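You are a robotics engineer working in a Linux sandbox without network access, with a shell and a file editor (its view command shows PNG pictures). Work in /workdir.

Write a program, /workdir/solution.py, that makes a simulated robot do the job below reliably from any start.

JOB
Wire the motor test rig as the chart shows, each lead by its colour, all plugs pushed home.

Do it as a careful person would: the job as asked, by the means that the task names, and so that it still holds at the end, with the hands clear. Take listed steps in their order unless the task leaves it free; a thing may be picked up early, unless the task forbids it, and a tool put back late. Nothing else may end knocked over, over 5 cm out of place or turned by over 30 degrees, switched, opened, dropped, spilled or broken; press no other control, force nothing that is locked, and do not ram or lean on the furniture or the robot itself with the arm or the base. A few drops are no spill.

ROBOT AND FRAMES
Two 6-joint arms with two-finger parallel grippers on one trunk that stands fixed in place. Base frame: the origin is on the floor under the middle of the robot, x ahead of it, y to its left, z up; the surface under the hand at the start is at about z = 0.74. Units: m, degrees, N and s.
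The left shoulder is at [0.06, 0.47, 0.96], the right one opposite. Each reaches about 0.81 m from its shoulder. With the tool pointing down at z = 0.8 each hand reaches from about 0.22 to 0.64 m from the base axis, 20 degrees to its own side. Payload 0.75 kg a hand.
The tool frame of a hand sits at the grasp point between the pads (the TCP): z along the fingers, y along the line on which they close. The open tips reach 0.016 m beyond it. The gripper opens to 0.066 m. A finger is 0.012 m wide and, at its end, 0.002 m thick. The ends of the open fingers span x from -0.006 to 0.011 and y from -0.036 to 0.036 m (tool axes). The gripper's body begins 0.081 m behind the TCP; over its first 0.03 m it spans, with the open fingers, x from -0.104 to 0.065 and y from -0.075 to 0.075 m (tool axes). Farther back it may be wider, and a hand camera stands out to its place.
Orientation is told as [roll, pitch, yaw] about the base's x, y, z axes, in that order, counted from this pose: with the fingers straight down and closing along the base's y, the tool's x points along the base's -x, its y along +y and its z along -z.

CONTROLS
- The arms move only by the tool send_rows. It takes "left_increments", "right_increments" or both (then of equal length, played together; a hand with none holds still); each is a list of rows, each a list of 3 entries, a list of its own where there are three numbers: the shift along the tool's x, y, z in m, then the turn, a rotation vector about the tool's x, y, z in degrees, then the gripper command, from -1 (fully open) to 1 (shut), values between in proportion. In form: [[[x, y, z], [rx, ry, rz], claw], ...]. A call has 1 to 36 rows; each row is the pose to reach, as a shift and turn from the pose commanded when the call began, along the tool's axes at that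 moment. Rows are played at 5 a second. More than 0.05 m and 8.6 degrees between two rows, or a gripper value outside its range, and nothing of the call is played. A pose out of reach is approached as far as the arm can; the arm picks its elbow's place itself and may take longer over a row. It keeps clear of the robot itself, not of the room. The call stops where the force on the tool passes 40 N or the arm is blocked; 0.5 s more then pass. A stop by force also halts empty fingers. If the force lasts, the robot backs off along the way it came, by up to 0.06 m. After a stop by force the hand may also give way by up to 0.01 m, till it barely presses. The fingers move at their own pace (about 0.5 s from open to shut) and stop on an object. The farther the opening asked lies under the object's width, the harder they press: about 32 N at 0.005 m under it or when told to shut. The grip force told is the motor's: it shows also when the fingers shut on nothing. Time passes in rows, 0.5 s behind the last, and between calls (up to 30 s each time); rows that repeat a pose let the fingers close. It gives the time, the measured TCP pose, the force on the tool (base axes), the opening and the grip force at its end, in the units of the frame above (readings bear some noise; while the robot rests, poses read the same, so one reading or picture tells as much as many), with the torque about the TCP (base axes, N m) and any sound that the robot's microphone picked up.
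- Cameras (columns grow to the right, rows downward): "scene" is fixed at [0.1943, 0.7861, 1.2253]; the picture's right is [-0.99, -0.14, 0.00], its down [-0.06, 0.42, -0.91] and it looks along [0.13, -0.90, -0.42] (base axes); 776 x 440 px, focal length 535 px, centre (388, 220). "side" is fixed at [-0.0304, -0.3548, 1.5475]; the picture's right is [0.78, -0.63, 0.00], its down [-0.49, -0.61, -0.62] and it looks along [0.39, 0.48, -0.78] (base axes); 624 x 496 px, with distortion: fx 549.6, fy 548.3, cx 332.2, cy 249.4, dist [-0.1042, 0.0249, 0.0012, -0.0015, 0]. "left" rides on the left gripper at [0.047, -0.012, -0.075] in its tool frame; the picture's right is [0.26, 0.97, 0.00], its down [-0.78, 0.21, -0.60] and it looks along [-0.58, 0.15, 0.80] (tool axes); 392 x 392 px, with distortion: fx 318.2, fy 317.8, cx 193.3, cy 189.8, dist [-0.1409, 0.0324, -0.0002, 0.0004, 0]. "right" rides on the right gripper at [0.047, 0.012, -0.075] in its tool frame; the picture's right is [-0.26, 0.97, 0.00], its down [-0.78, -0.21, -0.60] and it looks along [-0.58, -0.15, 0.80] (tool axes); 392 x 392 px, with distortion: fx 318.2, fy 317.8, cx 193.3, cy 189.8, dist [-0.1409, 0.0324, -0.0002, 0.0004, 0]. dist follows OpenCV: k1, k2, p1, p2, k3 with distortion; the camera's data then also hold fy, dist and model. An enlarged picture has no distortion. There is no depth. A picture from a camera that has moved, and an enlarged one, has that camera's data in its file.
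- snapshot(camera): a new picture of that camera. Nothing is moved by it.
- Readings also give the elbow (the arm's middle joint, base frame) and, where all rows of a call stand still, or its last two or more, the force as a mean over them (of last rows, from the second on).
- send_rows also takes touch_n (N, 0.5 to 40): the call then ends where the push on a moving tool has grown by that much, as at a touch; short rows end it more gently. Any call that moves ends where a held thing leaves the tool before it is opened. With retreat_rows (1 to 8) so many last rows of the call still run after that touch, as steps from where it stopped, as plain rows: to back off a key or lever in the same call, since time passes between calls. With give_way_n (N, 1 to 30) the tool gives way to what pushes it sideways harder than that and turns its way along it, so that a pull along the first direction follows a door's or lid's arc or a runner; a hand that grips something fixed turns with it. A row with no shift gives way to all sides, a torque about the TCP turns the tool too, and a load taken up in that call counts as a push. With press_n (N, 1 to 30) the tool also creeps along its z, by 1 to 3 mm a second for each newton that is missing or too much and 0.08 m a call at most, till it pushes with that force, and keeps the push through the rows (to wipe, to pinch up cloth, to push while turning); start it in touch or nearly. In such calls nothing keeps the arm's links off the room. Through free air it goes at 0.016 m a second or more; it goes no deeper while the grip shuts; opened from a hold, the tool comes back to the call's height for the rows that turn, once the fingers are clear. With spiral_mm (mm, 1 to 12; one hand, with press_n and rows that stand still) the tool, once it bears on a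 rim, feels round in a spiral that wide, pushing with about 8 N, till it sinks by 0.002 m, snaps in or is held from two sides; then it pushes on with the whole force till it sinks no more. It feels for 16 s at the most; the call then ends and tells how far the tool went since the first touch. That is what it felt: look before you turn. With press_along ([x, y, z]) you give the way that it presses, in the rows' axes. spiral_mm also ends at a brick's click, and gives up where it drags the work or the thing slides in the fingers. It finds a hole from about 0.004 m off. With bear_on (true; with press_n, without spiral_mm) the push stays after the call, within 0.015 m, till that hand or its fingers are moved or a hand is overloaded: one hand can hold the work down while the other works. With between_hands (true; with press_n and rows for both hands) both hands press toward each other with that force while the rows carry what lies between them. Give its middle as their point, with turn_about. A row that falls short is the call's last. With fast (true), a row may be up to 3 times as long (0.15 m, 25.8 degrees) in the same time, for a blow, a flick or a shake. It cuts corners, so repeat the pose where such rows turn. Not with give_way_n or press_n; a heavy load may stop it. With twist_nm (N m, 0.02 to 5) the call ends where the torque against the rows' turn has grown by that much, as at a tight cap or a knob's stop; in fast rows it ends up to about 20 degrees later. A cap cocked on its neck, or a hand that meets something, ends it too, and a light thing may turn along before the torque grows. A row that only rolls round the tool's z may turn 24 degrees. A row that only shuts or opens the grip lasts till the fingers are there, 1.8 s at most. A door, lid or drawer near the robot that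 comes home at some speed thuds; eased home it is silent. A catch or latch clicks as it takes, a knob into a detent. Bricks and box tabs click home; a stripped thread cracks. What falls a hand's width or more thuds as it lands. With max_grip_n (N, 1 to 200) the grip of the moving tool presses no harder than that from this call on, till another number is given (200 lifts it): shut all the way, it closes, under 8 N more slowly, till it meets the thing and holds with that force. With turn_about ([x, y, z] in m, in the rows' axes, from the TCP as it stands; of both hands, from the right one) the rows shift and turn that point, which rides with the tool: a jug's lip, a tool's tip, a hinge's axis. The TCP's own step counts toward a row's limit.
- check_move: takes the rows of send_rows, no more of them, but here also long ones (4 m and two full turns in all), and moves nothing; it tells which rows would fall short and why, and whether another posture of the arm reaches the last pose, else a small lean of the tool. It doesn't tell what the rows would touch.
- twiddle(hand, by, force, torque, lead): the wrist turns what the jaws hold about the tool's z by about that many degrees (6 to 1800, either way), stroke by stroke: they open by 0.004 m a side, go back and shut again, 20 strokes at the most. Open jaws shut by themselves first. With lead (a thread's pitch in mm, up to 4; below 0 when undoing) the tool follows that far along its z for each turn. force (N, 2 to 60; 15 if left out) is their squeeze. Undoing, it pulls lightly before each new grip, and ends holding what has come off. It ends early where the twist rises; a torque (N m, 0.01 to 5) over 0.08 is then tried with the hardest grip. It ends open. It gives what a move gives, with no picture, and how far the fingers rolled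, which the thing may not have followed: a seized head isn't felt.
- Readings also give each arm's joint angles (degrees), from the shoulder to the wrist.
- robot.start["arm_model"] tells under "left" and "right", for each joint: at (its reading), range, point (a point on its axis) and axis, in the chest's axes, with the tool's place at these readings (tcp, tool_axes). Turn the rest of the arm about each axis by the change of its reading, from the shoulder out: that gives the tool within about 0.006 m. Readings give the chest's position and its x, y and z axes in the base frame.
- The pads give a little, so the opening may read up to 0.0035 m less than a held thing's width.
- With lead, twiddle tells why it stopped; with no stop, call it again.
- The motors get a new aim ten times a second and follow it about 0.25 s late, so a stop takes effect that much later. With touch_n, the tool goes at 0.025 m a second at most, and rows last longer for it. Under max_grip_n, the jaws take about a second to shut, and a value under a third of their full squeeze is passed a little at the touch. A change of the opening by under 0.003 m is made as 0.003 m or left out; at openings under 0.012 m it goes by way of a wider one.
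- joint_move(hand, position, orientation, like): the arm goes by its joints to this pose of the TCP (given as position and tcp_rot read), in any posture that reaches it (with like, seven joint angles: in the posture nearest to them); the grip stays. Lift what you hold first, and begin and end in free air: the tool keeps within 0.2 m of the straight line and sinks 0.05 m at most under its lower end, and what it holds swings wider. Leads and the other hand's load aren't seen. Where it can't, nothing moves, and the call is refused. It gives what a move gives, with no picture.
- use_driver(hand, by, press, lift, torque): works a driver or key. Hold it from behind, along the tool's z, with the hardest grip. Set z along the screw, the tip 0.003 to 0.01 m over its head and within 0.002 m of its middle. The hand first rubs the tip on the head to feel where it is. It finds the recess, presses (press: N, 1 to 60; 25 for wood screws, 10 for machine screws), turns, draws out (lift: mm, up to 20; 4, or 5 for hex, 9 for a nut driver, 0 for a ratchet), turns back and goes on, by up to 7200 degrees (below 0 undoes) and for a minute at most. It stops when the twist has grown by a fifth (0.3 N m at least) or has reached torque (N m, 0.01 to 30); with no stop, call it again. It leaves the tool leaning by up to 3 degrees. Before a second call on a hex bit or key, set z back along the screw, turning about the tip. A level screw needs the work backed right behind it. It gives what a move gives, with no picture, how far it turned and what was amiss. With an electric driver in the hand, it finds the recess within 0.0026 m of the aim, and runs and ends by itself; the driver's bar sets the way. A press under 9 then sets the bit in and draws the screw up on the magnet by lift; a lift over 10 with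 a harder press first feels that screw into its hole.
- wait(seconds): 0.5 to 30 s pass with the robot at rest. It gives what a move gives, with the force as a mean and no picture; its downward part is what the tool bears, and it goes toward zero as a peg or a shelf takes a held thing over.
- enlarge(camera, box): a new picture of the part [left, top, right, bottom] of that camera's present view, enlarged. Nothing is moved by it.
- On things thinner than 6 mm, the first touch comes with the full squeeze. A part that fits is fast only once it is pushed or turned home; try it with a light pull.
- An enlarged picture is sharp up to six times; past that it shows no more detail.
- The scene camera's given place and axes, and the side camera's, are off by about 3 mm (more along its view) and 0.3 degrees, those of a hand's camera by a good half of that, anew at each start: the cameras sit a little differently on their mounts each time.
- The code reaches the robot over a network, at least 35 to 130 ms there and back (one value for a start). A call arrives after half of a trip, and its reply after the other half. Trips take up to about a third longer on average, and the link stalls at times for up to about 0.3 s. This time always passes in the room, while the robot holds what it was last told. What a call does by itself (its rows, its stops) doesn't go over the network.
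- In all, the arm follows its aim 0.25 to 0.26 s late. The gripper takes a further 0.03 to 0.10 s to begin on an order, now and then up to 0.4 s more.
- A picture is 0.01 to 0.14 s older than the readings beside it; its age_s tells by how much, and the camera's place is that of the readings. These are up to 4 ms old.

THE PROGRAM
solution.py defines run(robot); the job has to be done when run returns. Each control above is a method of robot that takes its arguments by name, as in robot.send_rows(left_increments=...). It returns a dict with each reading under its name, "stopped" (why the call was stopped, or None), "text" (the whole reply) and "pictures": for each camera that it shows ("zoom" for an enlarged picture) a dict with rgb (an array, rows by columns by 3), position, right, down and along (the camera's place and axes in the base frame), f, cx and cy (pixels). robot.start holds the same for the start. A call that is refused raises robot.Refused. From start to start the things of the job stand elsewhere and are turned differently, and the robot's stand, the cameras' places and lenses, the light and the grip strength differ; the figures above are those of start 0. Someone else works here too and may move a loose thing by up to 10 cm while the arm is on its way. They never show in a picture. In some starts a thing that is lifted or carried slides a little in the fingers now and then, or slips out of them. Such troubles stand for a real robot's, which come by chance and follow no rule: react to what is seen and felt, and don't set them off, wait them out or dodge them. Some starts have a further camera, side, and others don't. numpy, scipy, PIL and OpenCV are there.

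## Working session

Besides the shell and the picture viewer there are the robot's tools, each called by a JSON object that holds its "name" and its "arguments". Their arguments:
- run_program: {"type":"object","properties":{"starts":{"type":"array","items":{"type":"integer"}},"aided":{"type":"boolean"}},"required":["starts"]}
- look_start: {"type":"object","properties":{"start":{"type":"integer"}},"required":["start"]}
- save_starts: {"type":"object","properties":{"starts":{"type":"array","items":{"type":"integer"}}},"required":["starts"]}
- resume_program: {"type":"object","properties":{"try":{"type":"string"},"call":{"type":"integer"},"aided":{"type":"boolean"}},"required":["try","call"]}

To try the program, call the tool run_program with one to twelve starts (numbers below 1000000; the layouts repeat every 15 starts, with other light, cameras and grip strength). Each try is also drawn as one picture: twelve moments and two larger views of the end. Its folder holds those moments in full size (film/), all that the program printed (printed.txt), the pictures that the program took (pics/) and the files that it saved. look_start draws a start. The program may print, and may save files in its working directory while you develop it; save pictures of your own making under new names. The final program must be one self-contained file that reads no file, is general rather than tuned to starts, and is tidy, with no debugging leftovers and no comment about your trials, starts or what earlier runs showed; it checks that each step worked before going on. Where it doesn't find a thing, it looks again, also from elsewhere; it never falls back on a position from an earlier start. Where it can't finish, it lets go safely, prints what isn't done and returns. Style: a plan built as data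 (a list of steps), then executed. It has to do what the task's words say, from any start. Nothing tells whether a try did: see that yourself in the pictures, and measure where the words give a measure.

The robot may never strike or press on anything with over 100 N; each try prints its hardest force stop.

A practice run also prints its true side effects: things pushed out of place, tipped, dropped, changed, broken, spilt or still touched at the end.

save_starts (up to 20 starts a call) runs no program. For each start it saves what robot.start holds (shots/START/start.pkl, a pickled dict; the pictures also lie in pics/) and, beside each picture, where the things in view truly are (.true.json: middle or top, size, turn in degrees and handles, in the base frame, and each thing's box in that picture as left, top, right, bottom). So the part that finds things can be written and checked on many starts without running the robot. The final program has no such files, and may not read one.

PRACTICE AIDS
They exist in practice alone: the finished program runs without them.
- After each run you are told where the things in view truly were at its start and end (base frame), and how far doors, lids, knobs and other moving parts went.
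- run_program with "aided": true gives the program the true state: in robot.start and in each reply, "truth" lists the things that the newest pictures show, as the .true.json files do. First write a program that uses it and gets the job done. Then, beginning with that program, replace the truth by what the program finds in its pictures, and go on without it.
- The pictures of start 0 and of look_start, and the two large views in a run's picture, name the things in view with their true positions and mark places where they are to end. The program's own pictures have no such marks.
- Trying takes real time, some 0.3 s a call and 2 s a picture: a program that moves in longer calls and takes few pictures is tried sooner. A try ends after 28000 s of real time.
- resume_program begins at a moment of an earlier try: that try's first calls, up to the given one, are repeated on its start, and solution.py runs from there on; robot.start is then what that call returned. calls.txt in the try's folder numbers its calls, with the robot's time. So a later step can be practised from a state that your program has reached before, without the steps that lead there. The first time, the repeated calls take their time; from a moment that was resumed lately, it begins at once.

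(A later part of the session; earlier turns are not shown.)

```bash
cd /workdir && cat src/f_hand.py
```

```text
# ---------------------------------------------------------------- handling plugs

OPENING, HOVER, CARRY_HEIGHT = 0.024, 0.06, 0.06
SLIT = 0.02         # the opening with which the fingers go down beside a lying plug
RISE = 0.013        # how much higher than for a grip the fingertips clear a lying plug
SKIM = 0.004        # how far what is gripped is raised to slide it over the table
BEHIND = -0.07      # the foremost x at which a lifted plug clears those in the sockets

# How to take hold of a lead: the pose of its plug or a piece of its cord, the tool's pose in that frame,
# and as shifts (x, y) from there where the shut fingers come down and where they draw it to along the table.
Way = namedtuple("Way", "site grip landing leaving")


def grip_pose(tilt, along=-0.003):
    """The tool's pose in the frame of a plug that it holds, with the fingertips just clear of the table."""
    return level(along, 0, 0.002 - PLUG_HALF + 0.005 * abs(np.sin(tilt))) @ leaning(tilt) @ frame(-FINGER_TIP)


def gripped_at(grip):
    """How far along the plug the fingertips are."""
    return carried(grip, FINGER_TIP)[0]


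def drawn_back(tool, distance):
    return tool @ level(0, 0, -distance)


def raised(pose, height):
    """The pose, lifted to this height if it is lower."""
    return level(0, 0, max(0, height - pose[2, 3])) @ pose


def levelled(pose):
    return level(*pose[:3, 3], yaw_of(pose))


def unrolled(pose):
    return levelled(pose) @ twist(0, 0, 0, 0, -np.arcsin(pose[2, 0]), 0)


class Hand:
    """An arm that moves in the rig's frame. While it holds a plug, held is that plug's pose in the tool's frame."""

    def __init__(self, arm, bench):
        self.arm, self.bench = arm, bench
        self.held, self.held_width, self.lifted_from, self.sighted = None, 0.0, None, False
        # The camera judges distance poorly, which errs the pin's height: the aims to try, against the hole as seen.
        self.aims = deque([-0.0006, 0.0002, -0.0014])
        self.tug = None         # the force in N at which a move with a lead in the fingers ends

    @property
    def pose(self):
        return self.bench.tool(self.arm)

    def ease(self, *goals):
        return min(self.arm.ease(self.bench.rig @ goal) for goal in goals)

    def go(self, *goals, stride=0.025, within=0.008, **limits):
        """Move the tool through the poses, and on to the last until it is there."""
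        for _ in range(3):
            ran = self.arm.follow([self.bench.reading_for(self.arm, goal) for goal in goals], stride, **limits)
            if self.held is not None and self.arm.width < 0.55 * self.held_width:
                self.held = None
                raise Failed("the plug slipped out of the fingers")
            if not ran:
                raise Failed("the %s arm was stopped" % self.arm.name)
            miss, goals = gap(self.pose, goals[-1]), goals[-1:]
            log("   go", self.arm.name, mm(goals[-1][:3, 3]), "miss", six(miss), np.round(self.arm.angles / DEG), self.arm.force)  # dev
            if norm(miss[:3]) < within and norm(miss[3:]) < 2 * DEG:
                return
            if norm(miss[:3]) > 0.012 and norm(self.arm.force) > 7:
                raise Failed("the %s hand is held up" % self.arm.name)
        if norm(miss[:3]) > 0.01 or norm(miss[3:]) > 5 * DEG:
            raise Failed("the %s arm does not get there" % self.arm.name)

    def fly(self, *goals, stride=0.035, **limits):
        """Move the tool through free air."""
        route = self.arm.route(*[self.bench.rig @ goal for goal in (self.pose, *goals)])
        self.go(*[inv(self.bench.rig) @ pose for pose in route], stride=stride, **limits)

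    def travel(self, goal, opening):
        """Move the empty hand over the leads to a pose, and open it so far on the way."""
        self.arm.set_opening(opening, at_once=False)
        self.fly(raised(self.pose, 0.09), raised(goal, 0.09), goal)

    def move_plug(self, *poses, **options):
        self.go(*[pose @ inv(self.held) for pose in poses], **options)

    def look(self, around=None, size=200, but=None, **options):
        """Take a picture, enlarged about a point if one is given, and learn from the boxes in it."""
        arm, bench = self.arm, self.bench
        view = arm.look(None if around is None else carried(inv(self.pose @ arm.mount), around), size)
        screens = bench.seated_solids(bench.tool(arm, view) @ arm.mount)
        if self.held is not None:
            screens += [(shape, inv(arm.mount) @ self.held) for shape in (*PLUG_SHAPES, PLUG_CORD)]
        self.sighted = bench.sight(arm, view, screens, **options) is not None
        camera = bench.tool(arm, view) @ arm.mount
        boxes = [(shape, inv(camera) @ bench.box(index)) for index, shape in enumerate(BOX_SHAPES)]
        return Sighting(view, camera, arm.fingers() + bench.seated_solids(camera, but) + boxes)

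    def locate(self, plug, colour):
        """Look closely at a plug that lies flat on the table or else propped on a cord; returns its pose."""
        top = TopView()
        top.add(self.look())
        view, camera, solids = self.look(plug[:3, 3])
        pose, share = fit_plug(view, inv(camera) @ plug, LYING, solids, tries=4)
        found = levelled(camera @ pose)
        if share < 0.8:
            if fit_plug(view, inv(camera) @ found @ level(0, 0, 0, np.pi), LYING, solids, tries=3)[1] > max(share + 0.1, 0.7):
                raise Misread("the %s plug lies the other way round" % colour)
            pose, other = fit_plug(view, inv(camera) @ plug, PROPPED, solids, tries=10)
            log("  flat %.2f propped %.2f" % (share, other), six(gap(np.eye(4), inv(plug) @ camera @ pose)))  # dev
            if other > share + 0.12:
                found, share = raised(unrolled(camera @ pose), PLUG_HALF), other
        tint = top.share([colour], found, -0.024, 0.012, -0.004, 0.004)
        log("  lying %.2f tint %.2f" % (share, tint), six(gap(plug, found)), "z", mm(found[2, 3]), truth_gap(found, colour))  # dev
        if share < 0.55 or tint < 0.2:
            raise Misread("the %s plug is not where it was seen" % colour)
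        return found

    def come_down(self, tool, landing):
        """Come down shut and open just above a grip, so that hanging cords are pushed aside and none is caught."""
        above = level(0, 0, RISE) @ tool
        self.arm.set_opening(0)
        self.go(drawn_back(level(*landing, 0) @ above, 0.035), level(*landing, 0) @ above, above, stride=0.008, within=0.003)
        self.arm.set_opening(SLIT)

    def close_at(self, tool, least):
        """Close the fingers at a pose, on something that is at least so wide and no wider than a plug."""
        self.go(tool, stride=0.008, within=0.003)
        self.arm.set_opening(0)
        log("  width", self.arm.width)  # dev
        if not least < self.arm.width < 0.0128:
            raise Failed("the fingers closed on %s" % ("nothing" if self.arm.width < 0.01 else "too much"))

    def close_on(self, plug, grip):
        self.close_at(plug @ grip, 0.009)
        self.held, self.held_width, self.lifted_from = inv(grip), self.arm.width, None

    def slide(self, way, height):
        """Draw what is gripped along the table, out from under any cords, and end so much higher."""
        tool = self.pose
        self.go(level(0, 0, SKIM) @ tool)
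        self.go(*[level(*shift) @ tool for shift in ((*way.landing, SKIM), (*way.leaving, SKIM), (*way.leaving, height))],
                stride=0.004, touch_n=self.tug)

    def drag(self, way, colour):
        """Move a lead on the table by its plug or its cord."""
        site = way.site
        self.travel(drawn_back(site @ way.grip, HOVER), OPENING)
        with suppress(Misread):
            site = self.locate(site, colour) if site[2, 3] >= PLUG_HALF else site
        self.come_down(site @ way.grip, way.landing)
        self.close_at(site @ way.grip, 0.0005)
        self.slide(way, 0.003)
        self.let_go()

    def pick_up(self, way, colour):
        """Take a plug off the table."""
        self.travel(drawn_back(way.site @ way.grip, HOVER), OPENING)
        plug = self.locate(way.site, colour)
        self.come_down(plug @ way.grip, way.landing)
        plug = self.locate(plug, colour)
        self.close_on(plug, way.grip)
        self.slide(way, 0.03)
        self.lifted_from = level(*way.leaving, 0) @ levelled(plug)
        self.check_hold(self.look((self.pose @ self.held)[:3, 3]).view)

    def check_hold(self, view):
        """Measure how the plug sits in the fingers; tells whether that worked."""
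        for scale, tries in ((0.5, 1), (1.5, 8)):
            pose, share = fit_plug(view, inv(self.arm.mount) @ self.held, HELD * scale, self.arm.fingers(), tries)
            if share > 0.8:
                break
        log("  held %.2f" % share, six(gap(np.eye(4), inv(self.held) @ self.arm.mount @ pose)), truth_gap(self.pose @ self.arm.mount @ pose))  # dev
        if share > 0.55:
            self.held = self.arm.mount @ pose
        return share > 0.55

    def carry(self, goal, via_y=None):
        """Bring the plug to a pose, first to the side and then ahead, so that its twin stays behind."""
        start, yaw = levelled(self.pose @ self.held), yaw_of(goal)
        x, y = min(goal[0, 3], BEHIND), goal[1, 3] if via_y is None else via_y
        poses = (raised(start, CARRY_HEIGHT), level(min(start[0, 3], x), y, CARRY_HEIGHT, yaw),
                 level(x, y, CARRY_HEIGHT, yaw), level(x, goal[1, 3], CARRY_HEIGHT, yaw), goal)
        self.fly(*[pose @ inv(self.held) for pose in poses], stride=0.02, touch_n=self.tug)

    def before(self, name, distance):
        """The pose of a plug whose pin ends so far before a socket."""
        return self.bench.socket(name) @ level(-PLUG_TIP - distance, 0, self.aims[0])

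    def tip_error(self, name):
        """Where the pin's tip is and how it is turned, against the mouth of a socket."""
        mouth, tip = (pose @ level(PLUG_TIP, 0, 0) for pose in (self.before(name, 0), self.pose @ self.held))
        return gap(np.eye(4), inv(mouth) @ tip)

    def line_up(self, name):
        """Bring the pin's tip just before the socket's hole, always from behind; tells whether it is in line."""
        for distance in (0.013, 0.004, None):
            self.look()
            sure = self.check_hold(self.look(carried(self.pose @ self.held, np.array([PLUG_NOSE, 0, 0]))).view)
            log("  tip", six(self.tip_error(name)), sure, self.sighted)  # dev
            tool = self.bench.seat(name) @ inv(self.held)
            if (gripped_at(inv(self.held)) < -0.014 or self.ease(tool) < -5 * DEG
                    or self.bench.room(tool, self.arm.width) < 0.002):
                raise Failed("the plug sits badly in the fingers")
            if distance:
                self.move_plug(self.before(name, distance), stride=0.008)
        return norm(self.tip_error(name)[1:3]) < 0.0025

    def press(self, name, force):
        """Push the held plug straight along the socket's axis."""
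        arm, bench = self.arm, self.bench
        goal = bench.reading_for(arm, self.before(name, -self.tip_error(name)[0] - 0.001 * (force > 1)) @ inv(self.held))
        push = (bench.rig @ bench.socket(name))[:3, 0] * force
        lever = goal[:3, :3] @ carried(self.held, np.array([PLUG_TIP, 0, 0]))
        ran = arm.follow([goal], 0.003, np.r_[push, np.cross(lever, push)])
        log("  press", force, six(self.tip_error(name)), arm.force, arm.width, arm.snapped)  # dev
        return ran

    def push_home(self, name):
        """Push ever harder till the plug snaps in or it is plain that it has missed the hole; tells if it snapped."""
        self.arm.snapped = False
        for force in (3, 6, 10, 14, 18, 22, 25, 28, 31):
            if not self.press(name, force) or self.arm.snapped or (force >= 10 and self.tip_error(name)[0] < 0.004):
                break
        self.press(name, force / 2)
        self.press(name, 0.5)
        return self.arm.snapped

    def insert(self, name):
        """Put the held plug home; the hand starts a little way before the socket."""
        for _ in range(4):
            if self.line_up(name):
                self.move_plug(self.before(name, -0.002), stride=0.004)
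                if self.push_home(name):
                    return
                self.aims.rotate(-1 if self.tip_error(name)[0] < 0.004 else 1)      # higher if it missed, lower if it jammed
            self.move_plug(self.before(name, 0.026), stride=0.006)
        raise Failed("the plug does not go into %s" % name)

    def let_go(self):
        self.held = None
        self.arm.set_opening(OPENING)
        self.go(drawn_back(self.pose, HOVER), stride=0.015)

    def lay_down(self, spot):
        self.move_plug(raised(spot, 0.025), raised(spot, PLUG_HALF + 0.001), stride=0.01)
        self.let_go()

    def seated(self, name):
        """The pose in which a plug is seen in a socket, or None."""
        self.look()
        seat = self.bench.seat(name)
        view, camera, solids = self.look(seat[:3, 3], 160, but=name)
        pose, share = fit_plug(view, inv(camera) @ seat, SEATED, solids, 5, [PLUG_BODY, PLUG_SLEEVE])
        log("  seated %s %.2f" % (name, share), six(gap(np.eye(4), inv(seat) @ camera @ pose)), self.sighted, truth_gap(seat))  # dev
        return camera @ pose if share > 0.5 else None

    def push_again(self, name, plug):
        """Take hold of a plug that sticks out of a socket below the hand, and push it home."""
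        grip = grip_pose(30 * DEG)
        self.go(drawn_back(levelled(plug) @ grip, 0.02), stride=0.008, within=0.003)
        self.close_on(levelled(plug), grip)
        self.push_home(name)
        self.let_go()
```

```bash
cd /workdir && cat src/g_job.py src/z_dev.py
```

```text
# ---------------------------------------------------------------- choosing how to take a plug

Choice = namedtuple("Choice", "merit risk hand way")

LIFTING_TILTS = (30, 25, 35, 20, 40, 15, 10)        # degrees; what a plug can be pushed home with
DRAGGING_TILTS = (10, 25, 35, -5, -20)
LANDINGS, SHIFTS = (np.array([point[:2] for point in lattice((-reach, -reach, 0), (reach, reach, 0), step)
                              if norm(point) < reach + 0.004]) for reach, step in ((0.016, 0.008), (0.072, 0.012)))
ABOVE_NOSE = lattice((0.0, -0.008, 0.008), (PLUG_TIP + 0.003, 0.008, 0.032), 0.004)
AT_WAIST = lattice((-0.014, -0.015, 0.002), (0.008, 0.015, 0.012), 0.005)
SURROUNDINGS = lattice((-0.03, -0.022, 0.004), (PLUG_TIP, 0.022, 0.032), 0.005)
TETHER = 0.3                                        # how far a plug can be drawn from its seated twin
LEAST_EASE = -3 * DEG


def shaft(tool, half_width, low, high):
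    """Points that fill the fingers' way down to a pose, between two heights."""
    tips = carried(tool, FINGER_TIP + lattice((-0.005, -half_width, 0), (0.005, half_width, 0), 0.004))
    rises = np.arange(low, high, 0.004) - tips[:, 2:]
    return (tips[:, None] + rises[..., None] * tool[:3, 2] / tool[2, 2]).reshape(-1, 3)


class Approach:
    """Weighs the ways to take one plug so that no other lead gets between the fingers or onto the plug."""

    def __init__(self, hands, top, colour, plug, tried):
        self.hands, self.bench, self.top = hands, hands[0].bench, top
        self.colour, self.plug, self.tried = colour, plug, tried

    def risks(self, points, shifts=np.zeros((1, 2)), start=None):
        """What it costs that other leads may run through the points: after each shift, or on the way to it from a start."""
        path = shifts[:, None] if start is None else np.linspace(start, shifts, 14, axis=1)
        moved = points + np.dstack([path, np.zeros(path.shape[:2])])[:, :, None]
        return 25 * np.maximum(self.top.risk(self.colour, moved.reshape(len(shifts), -1, 3), self.bench.filled) - 0.2, 0)

    def is_open(self):
        """Whether the plug can plainly be taken and lifted where it lies."""
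        return self.risks(carried(self.plug, SURROUNDINGS))[0] < 3

    def lifting_grips(self):
        for tilt, along in product(LIFTING_TILTS, (-0.003, -0.008, 0.002)):
            yield 500 * abs(along + 0.003) + 0.3 * abs(tilt - 30), self.plug, grip_pose(tilt * DEG, along)

    def dragging_grips(self):
        sites = [(0, self.plug)] + [(2 + 0.4 * k + 8 * (1 - share), level(0, 0, -0.002) @ pose)
                                    for k, (pose, share) in enumerate(self.top.cord(self.colour, self.plug)) if share > 0.5]
        for (cost, site), tilt, turn in product(sites, DRAGGING_TILTS, (0, np.pi)):
            yield cost + 0.1 * abs(tilt - 10), site, level(0, 0, 0, turn) @ grip_pose(tilt * DEG, 0)

    def rated(self, grips, goals):
        """Those of the grips for which there is room, with their full costs and the risk of catching a cord."""
        for cost, site, grip in grips:
            tool, along = site @ grip, gripped_at(grip)
            room = min([self.bench.room(drawn_back(tool, back), OPENING) for back in (0, 0.02, 0.04, HOVER)]
                       + [self.bench.room(goal @ grip, 2 * PLUG_HALF) - 0.003 for goal in goals])
            if room > 0.001:
                inner = 0.009 if site is self.plug else 0.005
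                clutter = sum(self.top.share(CHART, site, along - 0.008, along + 0.008, side * inner, side * 0.014)
                              for side in (-1, 1))
                low, high = (self.risks(shaft(tool, SLIT / 2 + 0.002, *heights))[0]
                             for heights in ((0.003, 0.016), (0.016, 0.037)))
                repeats = sum(norm(gap(tool, way.site @ way.grip) * (1, 1, 1, 0.1, 0.1, 0.1)) < 0.005 for way in self.tried)
                yield cost + 20 * clutter + max(0, 5 - 1000 * room) + 3 * repeats, low + 0.3 * high, site, grip

    def cheapest(self, hand, tool, shifts, risks, costs, rises):
        """The best of the shifts at which the hand can stand, its risk and its other cost."""
        for k in (risks + costs).argsort():
            tools = [level(*shifts[k], rise) @ tool for rise in rises]
            if min(self.bench.room(pose, OPENING) for pose in tools) > 0.001 and hand.ease(*tools) > LEAST_EASE:
                return shifts[k], risks[k], costs[k]
        return shifts[0], 0, np.inf

    def landing(self, hand, tool):
        """Where the shut fingers come down."""
        risks = self.risks(shaft(level(0, 0, RISE) @ tool, 0.002, RISE, 0.037), LANDINGS)
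        return self.cheapest(hand, tool, LANDINGS, risks, 150 * norm(LANDINGS, axis=1), (RISE, HOVER))

    def leaving(self, hand, site, tool, landing, dragging):
        """Where to lift the plug, or where to drag it so that it lies free, neither near the boxes nor near the robot."""
        arm = site[:2, 3] - self.plug[:2, 3]
        pulled = np.maximum(SHIFTS @ arm, 0)[:, None] * arm / (arm @ arm + 1e-9)
        bend = 40 * norm(arm) ** 3          # how far the cord bends aside before the plug follows
        moves = pulled + (SHIFTS - pulled) * np.maximum(1 - bend / (norm(SHIFTS - pulled, axis=1)[:, None] + 1e-9), 0)
        x = self.plug[0, 3] + moves[:, 0]
        zones = ((0.4, ABOVE_NOSE), (0.4, AT_WAIST), (0.2, SURROUNDINGS)) if dragging else ((1, ABOVE_NOSE),)
        risks = (self.risks(shaft(tool, 0.002, 0.008, 0.037), SHIFTS, landing)
                 + sum(weight * self.risks(carried(self.plug, zone), moves) for weight, zone in zones))
        costs = 60 * norm(SHIFTS - landing, axis=1) + (400 if dragging else 1000) * np.maximum(x - BEHIND, 0)
        if dragging:
            costs += 200 * np.maximum(-0.14 - x, 0) + 500 * np.maximum(0.025 - norm(moves, axis=1), 0)
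        for name in self.bench.filled.intersection(CHART[self.colour]):
            stretch = norm(site[:2, 3] + SHIFTS - self.bench.seat(name)[:2, 3], axis=1) + norm(arm)
            costs += 500 * np.maximum(stretch - TETHER, 0)
        return self.cheapest(hand, tool, SHIFTS, risks, costs, (0, 0.04))

    def best(self, goals=(), dragging=False):
        """The best hand and way to lift the plug and bring it to the goals, or to drag it clear; or None."""
        best, grips = None, self.rated(self.dragging_grips() if dragging else self.lifting_grips(), goals)
        for (cost, risk, site, grip), hand in product(sorted(grips, key=lambda row: row[0] + row[1]), self.hands):
            if best and best.merit > 10 - cost - risk:
                break
            ease = hand.ease(*[pose @ grip for pose in (*goals, site)], drawn_back(site @ grip, HOVER))
            if ease > LEAST_EASE:
                landing, risk_in, cost_in = self.landing(hand, site @ grip)
                leaving, risk_out, cost_out = self.leaving(hand, site, site @ grip, landing, dragging)
                merit = min(ease / DEG, 10) - cost - cost_in - cost_out - risk - risk_in - risk_out
                if merit > (best.merit if best else -np.inf):
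                    best = Choice(merit, risk + risk_in + risk_out, hand, Way(site, grip, landing, leaving))
                    _parts = np.round([risk, risk_in, risk_out], 1).tolist()  # dev
        log("choose", "drag" * dragging, mm(self.plug[:2, 3]), "%.0f" % (yaw_of(self.plug) / DEG), best and ("%.1f r%s %s tilt %.0f along %.0f" % (best.merit, _parts, best.hand.arm.name, np.arcsin(best.way.grip[0, 2]) / DEG, 1e3 * carried(inv(self.plug) @ best.way.site @ best.way.grip, FINGER_TIP)[0]), mm(best.way.landing).tolist(), mm(best.way.leaving).tolist()))  # dev
        return best


# ---------------------------------------------------------------- the job

STATIONS = (0.27, 0.15, 0.04, -0.04, -0.15, -0.27)      # the y from which the table is scanned
LEG = 0.125                                             # from the back of a plug to the middle of its lead
SPREAD = 0.13                                           # how far apart a lead's ends lie without dragging each other
RISKY = 8                                               # the risk from which a plug is first dragged clear
TUG = 9                                                 # N; the pull on a lead that tells that it has caught
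COLOUR_FOR = {name: colour for colour, names in CHART.items() for name in names}


def parking_pose(arm):
    return level(0.24, 0.38 * arm.side, 0.97) @ leaning(5 * DEG)


class Job:
    """The steps that a plan is made of."""

    def __init__(self, robot):
        self.robot, self.arms = robot, [Arm(robot, "left"), Arm(robot, "right")]
        self.bench, self.hands, self.busy = None, [], None
        self.last_seen, self.crossings, self.home = {}, set(), set()
        self.lifts, self.drags, self.doubted = ({colour: [] for colour in CHART} for _ in range(3))

    def use(self, hand):
        """Park the hand that has been at work, unless it is this one."""
        if self.busy not in (None, hand):
            arm = self.busy.arm
            arm.follow(arm.route(arm.pose, self.bench.rig @ raised(self.busy.pose, 0.14), parking_pose(arm)), 0.035)
            arm.unwind()
        self.busy = hand
        return hand

    def visit(self, goals, opening):
        """Bring a hand to the first of the poses that either can reach with ease; returns that hand."""
        goal, hand = max(product(goals, sorted(self.hands, key=lambda hand: hand is not self.busy)),
                         key=lambda pair: min(pair[1].ease(pair[0]), 3 * DEG))
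        self.use(hand).travel(goal, opening)
        return hand

    def park(self):
        self.use(None)

    def find_rig(self):
        """Find the row of boxes roughly: by the fixed cameras, or else by the hands' cameras from above."""
        for arm in self.arms:
            arm.follow([parking_pose(arm)], 0.04)
            arm.find_mount()
        fixed = [name for name in ("scene", "side") if name in self.robot.start["pictures"]]
        row, agreement = find_row([View(reply["pictures"][name]) for name in fixed
                                   for reply in (self.robot.start, self.robot.snapshot(camera=name))])
        log("row", row, agreement, [arm.mount_found for arm in self.arms])  # dev
        if agreement < 0.3:
            views = []
            for arm in self.arms:
                arm.follow([level(0.33, 0.1 * arm.side, 1.0) @ leaning(5 * DEG)], 0.04)
                views.append(arm.look())
                arm.follow([parking_pose(arm)], 0.04)
            row, agreement = find_row(views)
            log("row", row, agreement)  # dev
        if agreement < 0.3:
            raise Failed("the rig is not to be seen")
        self.bench = Bench(self.arms, row)
        self.hands = [Hand(arm, self.bench) for arm in self.arms]
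        _T["bench"] = self.bench  # dev

    def calibrate(self, side):
        """Let a hand look at the boxes from several places, to learn the errors of its arm's readings."""
        hand, own, good = self.use(self.hands[side < 0]), 1 - side, 0
        for index, back, y, z, tilt, yaw in ((own, 0.14, 0, 0.13, 25, 0), (own, 0.09, -0.02, 0.07, 30, 0),
                                             (1, 0.15, 0.09, 0.12, 30, -10), (1, 0.11, 0.04, 0.07, 33, 0)):
            goal = self.bench.box(index) @ level(-back, y * side, z, yaw * side * DEG) @ leaning(tilt * DEG)
            while hand.ease(goal) < 0 and goal[1, 3] * side < 0.2 and index == 1:
                goal = level(0, 0.02 * side, 0) @ goal
            hand.fly(goal)
            if not hand.arm.mount_found:
                hand.arm.find_mount()
            hand.look(tries=12, needed=0.62 if good else 0.75)
            good += hand.sighted
        if good < 2:
            raise Failed("the %s hand does not see the boxes" % hand.arm.name)

    def scan(self, top, y, x=-0.17):
        goals = [level(x - 0.012 * k, np.clip(y, -0.33, 0.33), 0.17) @ leaning((3 * k - 10) * DEG) for k in range(7)]
        top.add(self.visit(goals, WIDEST).look())
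        save_top(top)  # dev

    def survey(self):
        top = TopView()
        for y in STATIONS[::-1]:
            self.scan(top, y)
        self.last_seen = {colour: [pose for pose, score in top.plugs(colour, 2) if score > 0.5] for colour in CHART}
        self.crossings = top.crossings()

    def wiring_order(self):
        """The leads in an order in which none drags one that lies on it, and finished ones cover few loose plugs."""
        ys = {colour: [self.bench.socket(name)[1, 3] for name in names] for colour, names in CHART.items()}

        def cover(colour, plug):
            left, right = ys[colour]
            vertex = (-0.05 - np.sqrt(LEG ** 2 - ((left - right) / 2) ** 2), (left + right) / 2)
            corners = np.array([(0, left), (-0.05, left), vertex, (-0.05, right), (0, right)], np.float32)
            inside = cv2.pointPolygonTest(corners, tuple(plug[:2, 3]), True)
            return ramp(abs(inside), 0.035, 0.01) + 0.3 * (inside > 0)

        def harm(first, later):
            travel = max((abs(plug[1, 3] - np.mean(ys[first])) for plug in self.last_seen[first]), default=0.1)
            return sum(cover(first, plug) for plug in self.last_seen[later]) + 15 * travel * ((later, first) in self.crossings)

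        return min(permutations(CHART), key=lambda order: sum(harm(*pair) for pair in combinations(order, 2)))

    def find_loose(self, colour, count):
        """At most so many plugs of a colour that lie on the table, from left to right, and the map that shows them."""
        top, found = TopView(), []
        near = np.mean([pose[1, 3] for pose in self.last_seen[colour] or map(self.bench.socket, CHART[colour])])
        stations = sorted(STATIONS, key=lambda y: abs(y - near))
        places = [(near, -0.17)] + [(y, x) for ys in (stations[:3], stations[3:]) for x in (-0.17, -0.24) for y in ys]
        for k, place in enumerate(places):
            self.scan(top, *place)
            found = top.plugs(colour, count, self.doubted[colour])
            if sum(score > (0.78 if k < 3 else 0.66) for _, score in found) == count:
                break
        plugs = sorted([pose for pose, score in found if score > 0.5], key=lambda pose: -pose[1, 3])
        if not plugs:
            raise Failed("no loose %s plug is to be seen" % colour)
        self.last_seen[colour] = plugs
        return plugs, top

    def choose(self, colour, names):
        """Which loose plug to take next, for which socket and how; without a choice if it has to be moved first."""
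        plugs, top = self.find_loose(colour, len(names))
        approaches = [Approach(self.hands, top, colour, plug, self.lifts[colour] + self.drags[colour]) for plug in plugs]
        if not all(approach.is_open() for approach in approaches):
            for y, x in ((0.07, -0.19), (-0.06, -0.12)):
                self.scan(top, np.mean([plug[1, 3] for plug in plugs]) + y, x)
        options = []
        for name, approach, twin in zip(names, approaches * 2, (plugs * 2)[len(plugs) - 1::-1] * 2):
            seat = self.bench.seat(name)
            choice = approach.best([seat, seat @ level(-0.05, 0, 0)])
            spread = (seat[1, 3] - twin[1, 3]) * (1 if name == names[0] else -1)
            options.append(((choice.merit if choice else -25) - 50 * max(3 * (SPREAD - spread), spread - SPREAD),
                            name, approach, choice))
        return max(options, key=lambda option: option[0])[1:]

    def pick_up(self, colour, choice):
        choice.hand.tug = min(TUG + 4 * len(self.lifts[colour]), 30)
        self.lifts[colour].append(choice.way)
        try:
            self.use(choice.hand).pick_up(choice.way, colour)
        except Misread:
            self.doubted[colour].append(choice.way.site)
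            raise

    def drag_clear(self, approach):
        """Draw a plug out from under other leads or away from the boxes; tells whether there was a way to."""
        colour, choice = approach.colour, approach.best(dragging=True)
        if choice:
            choice.hand.tug = min(TUG + 2 * len(self.drags[colour]), 20)
            self.drags[colour].append(choice.way)
            self.use(choice.hand).drag(choice.way, colour)
        return bool(choice)

    def bring_within_reach(self, approach, choice, name):
        """Lay a plug on a free spot from which it can be taken straight to its socket; tells if there was one."""
        colour, plug, seat = approach.colour, approach.plug, self.bench.seat(name)
        spots = [level(x, y + shift, PLUG_HALF, yaw * DEG) for x in (-0.1, -0.13, -0.16) for shift in (0, -0.025, 0.025)
                 for y in (plug[1, 3], inv(self.bench.rig)[1, 3], seat[1, 3]) for yaw in (0, -45, 45)]
        spots.sort(key=lambda spot: 3 * approach.top.share(CHART.keys() - {colour}, spot, -0.04, 0.04, -0.03, 0.03)
                   + abs(yaw_of(spot)) / 4 + norm(gap(plug, spot)[:3]))
        grip = grip_pose(20 * DEG)
        for spot in spots:
            if (choice.hand.ease(spot @ choice.way.grip) > 0
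                    and max(hand.ease(spot @ grip, seat @ grip) for hand in self.hands) > 3 * DEG):
                log("relay to", mm(spot[:3, 3]), yaw_of(spot) / DEG)  # dev
                self.pick_up(colour, choice)
                choice.hand.carry(raised(spot, 0.04))
                choice.hand.lay_down(spot)
                self.last_seen[colour] = [spot]
                return True
        return False

    def connect(self, colour):
        """Put one of a lead's loose plugs into one of its empty sockets."""
        names = [name for name in CHART[colour] if name not in self.bench.filled]
        if not names:
            return
        log("=== connect", colour, names)  # dev
        for _ in range(5):
            name, approach, direct = self.choose(colour, names)
            choice = direct or approach.best()
            bearable = RISKY + 5 * (len(self.drags[colour]) - len(self.lifts[colour]))
            if not (choice and choice.risk < bearable) and self.drag_clear(approach):
                continue
            if direct:
                break
            if not (choice and self.bring_within_reach(approach, choice, name) or self.drag_clear(approach)):
                self.doubted[colour].append(approach.plug)
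                raise Failed("the %s plug lies where no hand can take it" % colour)
        else:
            raise Failed("the %s plug cannot be brought to %s" % (colour, name))
        log("--> ", name)  # dev
        hand, y, via_y = choice.hand, self.bench.seat(name)[1, 3], None
        self.pick_up(colour, choice)
        twins = [plug[1, 3] for plug in self.last_seen[colour] if plug is not approach.plug]
        if twins and approach.plug[0, 3] < -0.08:
            via_y = max(y, twins[0] + 0.12) if name == names[0] else min(y, twins[0] - 0.12)
            if hand.ease(level(BEHIND, via_y, CARRY_HEIGHT) @ inv(hand.held)) < 0:
                via_y = None
        hand.carry(hand.before(name, 0.026), via_y)
        hand.insert(name)
        self.bench.filled.add(name)
        self.lifts[colour], self.drags[colour], self.doubted[colour] = [], [], []
        self.last_seen[colour] = [level(0, np.clip(twin, y - 0.18, y + 0.18), 0) for twin in twins]
        hand.let_go()

    def inspect(self, name):
        """Look whether a socket's plug is there and home, and push it again if it sticks out."""
        self.home.discard(name)
        for tilts in ((25, 20, 30), (15, 10, 20), (35, 30, 20)):
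            hand = self.visit([drawn_back(self.bench.seat(name) @ grip_pose(tilt * DEG), HOVER) for tilt in tilts], OPENING)
            plug = hand.seated(name)
            if plug is not None:
                break
        else:
            self.bench.filled.discard(name)
            return
        self.bench.filled.add(name)
        if (inv(self.bench.seat(name)) @ plug)[0, 3] < -0.0025:
            hand.push_again(name, plug)
            raise Failed("the plug in %s is not home" % name)
        self.home.add(name)

    def recover(self):
        """Lay down what the working hand holds, and park the hand."""
        hand = self.busy
        with suppress(Failed, self.robot.Refused):
            if hand and hand.held is not None and hand.lifted_from is not None:
                plug = hand.pose @ hand.held
                hand.move_plug(level(np.clip(-0.057 - plug[0, 3], -0.045, 0), 0, 0) @ plug, stride=0.008)
                hand.carry(raised(hand.lifted_from, 0.04))
                hand.lay_down(hand.lifted_from)
        with suppress(Failed, self.robot.Refused):
            if hand and (hand.held is not None or hand.pose[2, 3] < 0.07):
                hand.let_go()
        with suppress(self.robot.Refused):
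            self.park()


def execute(job, plan, each_needed=False):
    """Run the steps in turn, each up to three times; tells whether it got to the end."""
    for step, *arguments in plan:
        for _ in range(3):
            try:
                step(job, *arguments)
                break
            except (Failed, job.robot.Refused) as trouble:
                log("FAILED", step.__name__, arguments, trouble)  # dev
                job.recover()
        else:
            if each_needed:
                return False
    return True


def run(robot):
    job = Job(robot)
    if execute(job, [(Job.find_rig,), (Job.calibrate, 1), (Job.calibrate, -1), (Job.survey,)], each_needed=True):
        order = job.wiring_order()
        log("plan", order)  # dev
        plan = [(Job.connect, colour) for colour in order for _ in CHART[colour]]
        plan += [(Job.inspect, name) for name in reversed(SOCKETS)]
        for _ in range(4):
            execute(job, plan)
            if job.home == set(SOCKETS):
                break
    execute(job, [(Job.park,)])
    for name in SOCKETS:
        if name not in job.home:
            print("Not done: no %s plug is home in %s." % (COLOUR_FOR[name], name))


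# ======== development hooks (not part of the final program)
import os, pickle, sys, time, traceback
np.set_printoptions(precision=4, suppress=True, linewidth=170)
_LOG = []
_T = {"t": 0.0, "calls": 0}
def log(*a):
    with open("dev.txt", "a") as f:
        print("[%3d %5.0fs]" % (_T["calls"], _T["t"]), *a, file=f)
def mm(v): return np.round(np.asarray(v) * 1e3, 1)
def six(v): return "%s mm %s deg" % (mm(v[:3]), np.round(np.degrees(v[3:]), 1))
class _Spy:
    def __init__(self, robot): self._r = robot; self.start = robot.start; self.truth = robot.start.get("truth"); self.Refused = robot.Refused
    def __getattr__(self, name):
        def call(**k):
            o = getattr(self._r, name)(**k)
            _T["calls"] += 1; _T["t"] = o.get("time") or _T["t"]
            if o.get("truth"): self.truth = _T["truth"] = o["truth"]
            _LOG.append((name, k, {a: b for a, b in o.items() if a not in ("pictures", "text")}))
            if o.get("stopped"): log("STOP", o["stopped"])
            extra = [l for l in o["text"].split("\n") if not l.startswith(("time", "left_", "right_", "chest", "taken", "left joints", "right joints", "stops so far")) and "f, cx and cy" not in l and l != o.get("stopped")]
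            if extra: log("TEXT", extra)
            return o
        return call
def truth_plugs(colour=None):
    t = _T.get("truth") or []
    t = t["things"] if isinstance(t, dict) else t
    return [inv(_T["bench"].rig) @ level(*a["centre"], (a["yaw"] + 90) * DEG) @ level(-0.003, 0, 0) for a in t
            if "banana" in a["name"] and (colour is None or a["name"].startswith(colour))]
def truth_gap(pose, colour=None):
    T = truth_plugs(colour)
    if not T: return ""
    g = min((gap(t, pose) for t in T), key=lambda g: norm(g[:3]))
    return "TRUE%s %.0f" % (np.round(g[:3] * 1e3).astype(int), g[5] / DEG)
def save_top(top):
    os.makedirs("tops", exist_ok=True)
    cls = sum(top.maps[c][..., None] * np.array(k) for c, k in dict(red=(0, 0, 255), yellow=(0, 255, 255), blue=(255, 80, 0), black=(255, 255, 255)).items()).clip(0, 255).astype(np.uint8)
    cls[sum(l.seen for l in top.layers) == 0] = 60
    cv2.imwrite("tops/%03d.png" % _T["calls"], np.ascontiguousarray(cls.transpose(1, 0, 2)[::-1, ::-1]))
    v, cam, solids = top.layers[-1].sighting
    pickle.dump(dict(view={k: x for k, x in vars(v).items() if k != "tones"}, camera=cam, solids=[(s.points, p) for s, p in solids], n=len(top.layers),
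                     truth={c: truth_plugs(c) for c in CHART}, filled=set(_T["bench"].filled), rig=_T["bench"].rig), open("tops/%03d.pkl" % _T["calls"], "wb"))
_fit = fit
_N = [0]
def overlay(view, shapes, poses, screens=(), margin=0.001):
    im = cv2.resize(view.rgb[..., ::-1], None, fx=2, fy=2, interpolation=cv2.INTER_CUBIC)
    for shape, pose in zip(shapes, poses):
        p, _ = view.outline(shape, pose, 5)
        if len(p):
            p = carried(pose, p); uv = view.project(p); h = hidden(p, screens, margin)
            for u, hh in zip(uv[view.shows(uv)], h[view.shows(uv)]):
                cv2.circle(im, tuple(np.round(u * 2 + .5).astype(int)), 1, (0, 255, 0) if hh else (255, 0, 255), -1)
    return im
_best_fit = best_fit
def best_fit(view, shapes, poses_of, mean, covariance, screens, tries):
    r = _best_fit(view, shapes, poses_of, mean, covariance, screens, tries)
    if sys._getframe(2).f_code.co_name == "plugs": return r
    _N[0] += 1
    kind = "box" if len(shapes) > 5 else "plug"
    os.makedirs("fits", exist_ok=True)
    name = "fits/%03d_%03d_%s" % (_T["calls"], _N[0], kind)
    cv2.imwrite(name + ".jpg", overlay(view, shapes, poses_of(r.state), screens, 0.0008), [cv2.IMWRITE_JPEG_QUALITY, 70])
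    log("   fit", name[5:], "%.2f of %d" % (share_found(r), r.counts.sum()), ("%s/%s" % (r.support.astype(int), r.counts.astype(int))) if kind == "plug" else "")
    return r
_run = run
def run(robot):
    try:
        _run(_Spy(robot))
    except Exception:
        log(traceback.format_exc()); print(traceback.format_exc()[-600:])
    finally:
        pickle.dump(dict(start={a: b for a, b in robot.start.items()}, log=_LOG), open("log.pkl", "wb"))
```

```bash
cd /workdir && ls runs/021_start2 && cat runs/021_start2/printed.txt | head -30; grep -E "seated" runs/021_start2/dev.txt | sed 's/  */ /g' | cut -c1-150; grep -E "seated" runs/021_start8/dev.txt | sed 's/  */ /g'| cut -c1-150
```

```text
calls.txt
dev.txt
film
film.png
fits
log.pkl
pics
printed.txt
solution.py
tops
[477 831s] seated M 2 0.95 [-0.5 0. -0.1] mm [ 1.3 0.6 -0.1] deg True TRUE[1 0 1] 0
[480 833s] seated M 1 0.99 [-0.4 0.1 0. ] mm [ 0.7 -0.2 -0. ] deg True TRUE[1 0 1] 0
[483 836s] seated OUT B 0.99 [-0.2 0.2 -0.1] mm [ 1.2 -0.1 -0.4] deg True TRUE[0 0 1] 0
[486 838s] seated OUT A 1.00 [-0.8 -0.2 0.1] mm [ 0.4 -0.3 0.4] deg True TRUE[0 0 1] 0
[489 840s] seated IN - 0.93 [-0.1 0.3 0. ] mm [ 1.4 -0.4 -0.4] deg True TRUE[0 0 1] 1
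[494 850s] seated IN + 0.97 [-0.3 -0. 0.1] mm [-2.3 -0.4 -0. ] deg True TRUE[-1 0 1] 0
[498 853s] seated +12 V 0.92 [ 0.4 0.4 -0. ] mm [ 2.1 -0.1 0.4] deg True TRUE[-2 0 1] 1
[501 855s] seated 0 V 0.82 [-0.4 0.2 -0. ] mm [-1.7 -0.1 -0.6] deg True TRUE[-1 0 1] 2
[387 620s] seated M 2 0.94 [-0.7 0.2 -0.1] mm [ 1.4 0.4 -0.3] deg True TRUE[ 2 -3 -2] -1
[390 622s] seated M 1 0.98 [-0.2 0.1 0.1] mm [ 1.9 0.1 -0.1] deg True TRUE[ 3 -3 -2] -1
[393 625s] seated OUT B 0.97 [-0.4 0. 0. ] mm [ 1.6 -0.3 -0.1] deg True TRUE[ 4 -3 -2] -1
[396 627s] seated OUT A 0.96 [-0.4 0. 0.1] mm [ 1.5 -0.1 0.1] deg True TRUE[ 4 -3 -2] -0
[399 630s] seated IN - 0.93 [-0.3 0.4 0. ] mm [ 2.5 -0.5 -0.8] deg True TRUE[ 5 -3 -2] 0
[404 639s] seated IN + 0.95 [-0.3 0.1 0. ] mm [-1.7 -0.3 -0.2] deg True TRUE[ 5 -3 -2] -0
[407 642s] seated +12 V 0.96 [0.3 0.2 0. ] mm [-1. -0.2 0.1] deg True TRUE[ 6 -3 -2] -0
[410 644s] seated 0 V 0.48 [1.7 0.5 0.1] mm [-1.5 -0.1 0.3] deg True TRUE[ 7 -3 -2] -1
[413 647s] seated 0 V 0.53 [1.3 0.4 0.1] mm [-1.7 -0. 0.4] deg True TRUE[ 7 -3 -2] -1
```

{"name": "run_program", "arguments": {"starts": [0,1,6,9,12,14], "aided": true}}

```text
start 0: the program ran to its end; ended at 629 s after 427 calls; force stops 0; side effects: none; picture: runs/022_start0/film.png
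truly, at the start (base frame, m): black test lead middle [0.238, 0.041, 0.743]; black banana plug middle [0.322, 0.092, 0.746], turned -74.0 degrees; black banana plug middle [0.337, 0.042, 0.746], turned -74.0 degrees; red test lead middle [0.239, 0.265, 0.743]; red banana plug middle [0.337, 0.282, 0.746], turned -95.0 degrees; red banana plug middle [0.332, 0.23, 0.746], turned -95.0 degrees; yellow test lead middle [0.268, -0.193, 0.743]; yellow banana plug middle [0.351, -0.138, 0.746], turned -72.0 degrees; yellow banana plug middle [0.367, -0.187, 0.746], turned -72.0 degrees; blue test lead middle [0.29, -0.096, 0.743]; blue banana plug middle [0.36, -0.026, 0.746], turned -61.0 degrees; blue banana plug middle [0.386, -0.072, 0.746], turned -61.0 degrees; wiring chart middle [0.668, 0.005, 0.873], turned -90.0 degrees; blue resistor block middle [0.362, -0.448, 0.765], turned -90.0 degrees; transistor block middle [0.432, -0.448, 0.766], turned -90.0 degrees
truly, at the end (base frame, m): black test lead middle [0.376, 0.167, 0.76]; black banana plug middle [0.45, 0.267, 0.774], turned -90.0 degrees; black banana plug middle [0.45, 0.064, 0.774], turned -90.0 degrees; red test lead middle [0.36, 0.163, 0.759]; red banana plug middle [0.45, 0.223, 0.774], turned -90.0 degrees; red banana plug middle [0.45, 0.106, 0.774], turned -90.0 degrees; yellow test lead middle [0.367, -0.072, 0.76]; yellow banana plug middle [0.45, 0.016, 0.774], turned -90.0 degrees; yellow banana plug middle [0.45, -0.143, 0.774], turned -90.0 degrees; blue test lead middle [0.366, -0.097, 0.758]; blue banana plug middle [0.45, -0.026, 0.774], turned -90.0 degrees; blue banana plug middle [0.45, -0.187, 0.774], turned -90.0 degrees; blue resistor block middle [0.362, -0.448, 0.765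], turned -90.0 degrees; capacitor block middle [0.362, -0.5, 0.766], turned -90.0 degrees; transistor block middle [0.432, -0.448, 0.766], turned -90.0 degrees; lamp block middle [0.362, -0.552, 0.768], turned -90.0 degrees

start 1: the program ran to its end; ended at 1066 s after 653 calls; force stops 0; side effects: none; picture: runs/022_start1/film.png
truly, at the start (base frame, m): black test lead middle [0.334, 0.25, 0.743]; black banana plug middle [0.432, 0.256, 0.746], turned -101.0 degrees; black banana plug middle [0.422, 0.205, 0.746], turned -101.0 degrees; red test lead middle [0.318, 0.4, 0.743]; red banana plug middle [0.416, 0.386, 0.746], turned -113.0 degrees; red banana plug middle [0.395, 0.338, 0.746], turned -113.0 degrees; yellow test lead middle [0.242, -0.057, 0.743]; yellow banana plug middle [0.317, 0.007, 0.746], turned -65.0 degrees; yellow banana plug middle [0.339, -0.04, 0.746], turned -65.0 degrees; blue test lead middle [0.252, 0.111, 0.743]; blue banana plug middle [0.344, 0.147, 0.746], turned -84.0 degrees; blue banana plug middle [0.349, 0.095, 0.746], turned -84.0 degrees; wiring chart middle [0.645, 0.065, 0.873], turned -89.0 degrees; blue resistor block middle [0.362, -0.348, 0.765], turned -90.0 degrees; transistor block middle [0.432, -0.348, 0.766], turned -90.0 degrees
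truly, at the end (base frame, m): black test lead middle [0.374, 0.265, 0.764]; black banana plug middle [0.45, 0.367, 0.774], turned -90.0 degrees; black banana plug middle [0.45, 0.164, 0.774], turned -90.0 degrees; red test lead middle [0.36, 0.264, 0.757]; red banana plug middle [0.45, 0.323, 0.774], turned -90.0 degrees; red banana plug middle [0.45, 0.206, 0.774], turned -90.0 degrees; yellow test lead middle [0.367, 0.027, 0.758]; yellow banana plug middle [0.45, 0.116, 0.774], turned -90.0 degrees; yellow banana plug middle [0.45, -0.043, 0.774], turned -90.0 degrees; blue test lead middle [0.367, 0.004, 0.759]; blue banana plug middle [0.448, 0.074, 0.774], turned -90.0 degrees; blue banana plug middle [0.45, -0.087, 0.774], turned -90.0 degrees; capacitor block middle [0.362, -0.4, 0.766], turned -90.0 degrees; blue resistor block middle [0.362, -0.348, 0.765], turned -90.0 degrees; lamp block middle [0.362, -0.452, 0.768], turned -90.0 degrees; block holder middle [0.397, -0.4, 0.748], turned -90.0 degrees

start 6: the program ran to its end; ended at 616 s after 403 calls; force stops 0; side effects: none; picture: runs/022_start6/film.png
truly, at the start (base frame, m): black test lead middle [0.309, 0.064, 0.743]; black banana plug middle [0.393, 0.115, 0.746], turned -74.0 degrees; black banana plug middle [0.408, 0.065, 0.746], turned -74.0 degrees; red test lead middle [0.255, 0.175, 0.743]; red banana plug middle [0.345, 0.214, 0.746], turned -82.0 degrees; red banana plug middle [0.353, 0.162, 0.746], turned -82.0 degrees; yellow test lead middle [0.246, -0.106, 0.743]; yellow banana plug middle [0.343, -0.126, 0.746], turned -117.0 degrees; yellow banana plug middle [0.32, -0.172, 0.746], turned -117.0 degrees; blue test lead middle [0.311, -0.069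, 0.744]; blue banana plug middle [0.387, -0.006, 0.746], turned -66.0 degrees; blue banana plug middle [0.408, -0.053, 0.746], turned -66.0 degrees; wiring chart middle [0.653, 0.001, 0.873], turned -92.0 degrees; blue resistor block middle [0.362, -0.448, 0.765], turned -90.0 degrees
truly, at the end (base frame, m): black test lead middle [0.374, 0.164, 0.761]; black banana plug middle [0.45, 0.267, 0.774], turned -90.0 degrees; red test lead middle [0.36, 0.164, 0.757]; red banana plug middle [0.45, 0.223, 0.774], turned -90.0 degrees; red banana plug middle [0.45, 0.106, 0.774], turned -90.0 degrees; yellow test lead middle [0.365, -0.061, 0.759]; yellow banana plug middle [0.45, -0.143, 0.774], turned -90.0 degrees; blue test lead middle [0.365, -0.107, 0.758]; blue banana plug middle [0.45, -0.026, 0.774], turned -90.0 degrees; blue banana plug middle [0.45, -0.187, 0.774], turned -90.0 degrees; blue resistor block middle [0.362, -0.448, 0.765], turned -90.0 degrees; capacitor block middle [0.362, -0.5, 0.766], turned -90.0 degrees; transistor block middle [0.432, -0.448, 0.766], turned -90.0 degrees; lamp block middle [0.362, -0.552, 0.768], turned -90.0 degrees; block holder middle [0.397, -0.5, 0.748], turned -90.0 degrees; purple resistor block middle [0.432, -0.5, 0.765], turned -90.0 degrees

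start 9: the program ran to its end; ended at 613 s after 391 calls; force stops 0; side effects: none; picture: runs/022_start9/film.png
truly, at the start (base frame, m): black test lead middle [0.32, 0.03, 0.743]; black banana plug middle [0.418, 0.026, 0.746], turned -107.0 degrees; black banana plug middle [0.403, -0.023, 0.746], turned -107.0 degrees; red test lead middle [0.34, 0.114, 0.743]; red banana plug middle [0.439, 0.123, 0.746], turned -100.0 degrees; red banana plug middle [0.43, 0.071, 0.746], turned -100.0 degrees; yellow test lead middle [0.293, -0.252, 0.743]; yellow banana plug middle [0.365, -0.184, 0.746], turned -62.0 degrees; yellow banana plug middle [0.39, -0.23, 0.746], turned -62.0 degrees; blue test lead middle [0.326, -0.114, 0.743]; blue banana plug middle [0.414, -0.069, 0.746], turned -78.0 degrees; blue banana plug middle [0.425, -0.12, 0.746], turned -78.0 degrees; wiring chart middle [0.659, -0.066, 0.873], turned -91.0 degrees; blue resistor block middle [0.362, -0.498, 0.765], turned -90.0 degrees; transistor block middle [0.432, -0.498, 0.766], turned -90.0 degrees
truly, at the end (base frame, m): black test lead middle [0.375, 0.116, 0.76]; black banana plug middle [0.45, 0.217, 0.774], turned -90.0 degrees; black banana plug middle [0.45, 0.014, 0.774], turned -90.0 degrees; red test lead middle [0.359, 0.115, 0.758]; red banana plug middle [0.45, 0.173, 0.774], turned -90.0 degrees; red banana plug middle [0.45, 0.056, 0.774], turned -90.0 degrees; yellow test lead middle [0.365, -0.121, 0.763]; yellow banana plug middle [0.45, -0.034, 0.774], turned -90.0 degrees; yellow banana plug middle [0.45, -0.193, 0.774], turned -90.0 degrees; blue test lead middle [0.368, -0.148, 0.76]; blue banana plug middle [0.45, -0.076, 0.774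], turned -90.0 degrees; blue banana plug middle [0.45, -0.237, 0.774], turned -90.0 degrees; blue resistor block middle [0.362, -0.498, 0.765], turned -90.0 degrees; capacitor block middle [0.362, -0.55, 0.766], turned -90.0 degrees; transistor block middle [0.432, -0.498, 0.766], turned -90.0 degrees; block holder middle [0.397, -0.55, 0.748], turned -90.0 degrees

start 12: the program ran to its end; ended at 615 s after 421 calls; force stops 0; side effects: none; picture: runs/022_start12/film.png
truly, at the start (base frame, m): black test lead middle [0.297, 0.144, 0.743]; black banana plug middle [0.377, 0.2, 0.746], turned -72.0 degrees; black banana plug middle [0.395, 0.152, 0.746], turned -70.0 degrees; red test lead middle [0.248, 0.226, 0.743]; red banana plug middle [0.319, 0.294, 0.746], turned -61.0 degrees; red banana plug middle [0.344, 0.249, 0.746], turned -61.0 degrees; yellow test lead middle [0.284, -0.079, 0.743]; yellow banana plug middle [0.378, -0.05, 0.746], turned -88.0 degrees; yellow banana plug middle [0.38, -0.102, 0.746], turned -88.0 degrees; blue test lead middle [0.282, 0.125, 0.745]; blue banana plug middle [0.379, 0.086, 0.746], turned -125.0 degrees; blue banana plug middle [0.339, 0.051, 0.746], turned -121.0 degrees; wiring chart middle [0.663, 0.12, 0.873], turned -90.0 degrees
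truly, at the end (base frame, m): black test lead middle [0.373, 0.214, 0.763]; black banana plug middle [0.45, 0.317, 0.774], turned -89.0 degrees; black banana plug middle [0.45, 0.114, 0.774], turned -90.0 degrees; red test lead middle [0.36, 0.218, 0.759]; red banana plug middle [0.45, 0.273, 0.774], turned -90.0 degrees; red banana plug middle [0.45, 0.156, 0.774], turned -90.0 degrees; yellow test lead middle [0.367, -0.024, 0.758]; yellow banana plug middle [0.45, 0.066, 0.774], turned -90.0 degrees; yellow banana plug middle [0.45, -0.093, 0.774], turned -90.0 degrees; blue test lead middle [0.367, -0.046, 0.759]; blue banana plug middle [0.45, 0.024, 0.774], turned -90.0 degrees; blue banana plug middle [0.45, -0.137, 0.774], turned -90.0 degrees; blue resistor block middle [0.362, -0.398, 0.765], turned -90.0 degrees; capacitor block middle [0.362, -0.45, 0.766], turned -90.0 degrees; lamp block middle [0.362, -0.502, 0.768], turned -90.0 degrees; transistor block middle [0.432, -0.398, 0.766], turned -90.0 degrees

start 14: the program ran to its end; ended at 689 s after 442 calls; force stops 0; side effects: none; picture: runs/022_start14/film.png
truly, at the start (base frame, m): black test lead middle [0.312, 0.008, 0.743]; black banana plug middle [0.41, 0.0, 0.746], turned -110.0 degrees; black banana plug middle [0.393, -0.049, 0.746], turned -110.0 degrees; red test lead middle [0.31, 0.118, 0.743]; red banana plug middle [0.409, 0.117, 0.746], turned -106.0 degrees; red banana plug middle [0.394, 0.067, 0.746], turned -106.0 degrees; yellow test lead middle [0.344, -0.313, 0.743]; yellow banana plug middle [0.44, -0.289, 0.746], turned -91.0 degrees; yellow banana plug middle [0.439, -0.341, 0.746], turned -91.0 degrees; blue test lead middle [0.311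, -0.149, 0.743]; blue banana plug middle [0.401, -0.109, 0.746], turned -82.0 degrees; blue banana plug middle [0.409, -0.161, 0.746], turned -82.0 degrees
truly, at the end (base frame, m): black test lead middle [0.424, 0.067, 0.765]; black banana plug middle [0.5, 0.167, 0.774], turned -90.0 degrees; black banana plug middle [0.5, -0.036, 0.774], turned -90.0 degrees; red test lead middle [0.41, 0.065, 0.758]; red banana plug middle [0.5, 0.123, 0.774], turned -90.0 degrees; red banana plug middle [0.5, 0.006, 0.774], turned -90.0 degrees; yellow test lead middle [0.414, -0.163, 0.76]; yellow banana plug middle [0.5, -0.084, 0.774], turned -90.0 degrees; yellow banana plug middle [0.5, -0.243, 0.774], turned -90.0 degrees; blue test lead middle [0.416, -0.206, 0.758]; blue resistor block middle [0.412, -0.548, 0.765], turned -90.0 degrees; capacitor block middle [0.412, -0.6, 0.766], turned -90.0 degrees; transistor block middle [0.482, -0.548, 0.766], turned -90.0 degrees; block holder middle [0.447, -0.6, 0.748], turned -90.0 degrees; lamp block middle [0.412, -0.652, 0.768], turned -90.0 degrees; purple resistor block middle [0.482, -0.6, 0.765], turned -90.0 degrees
```

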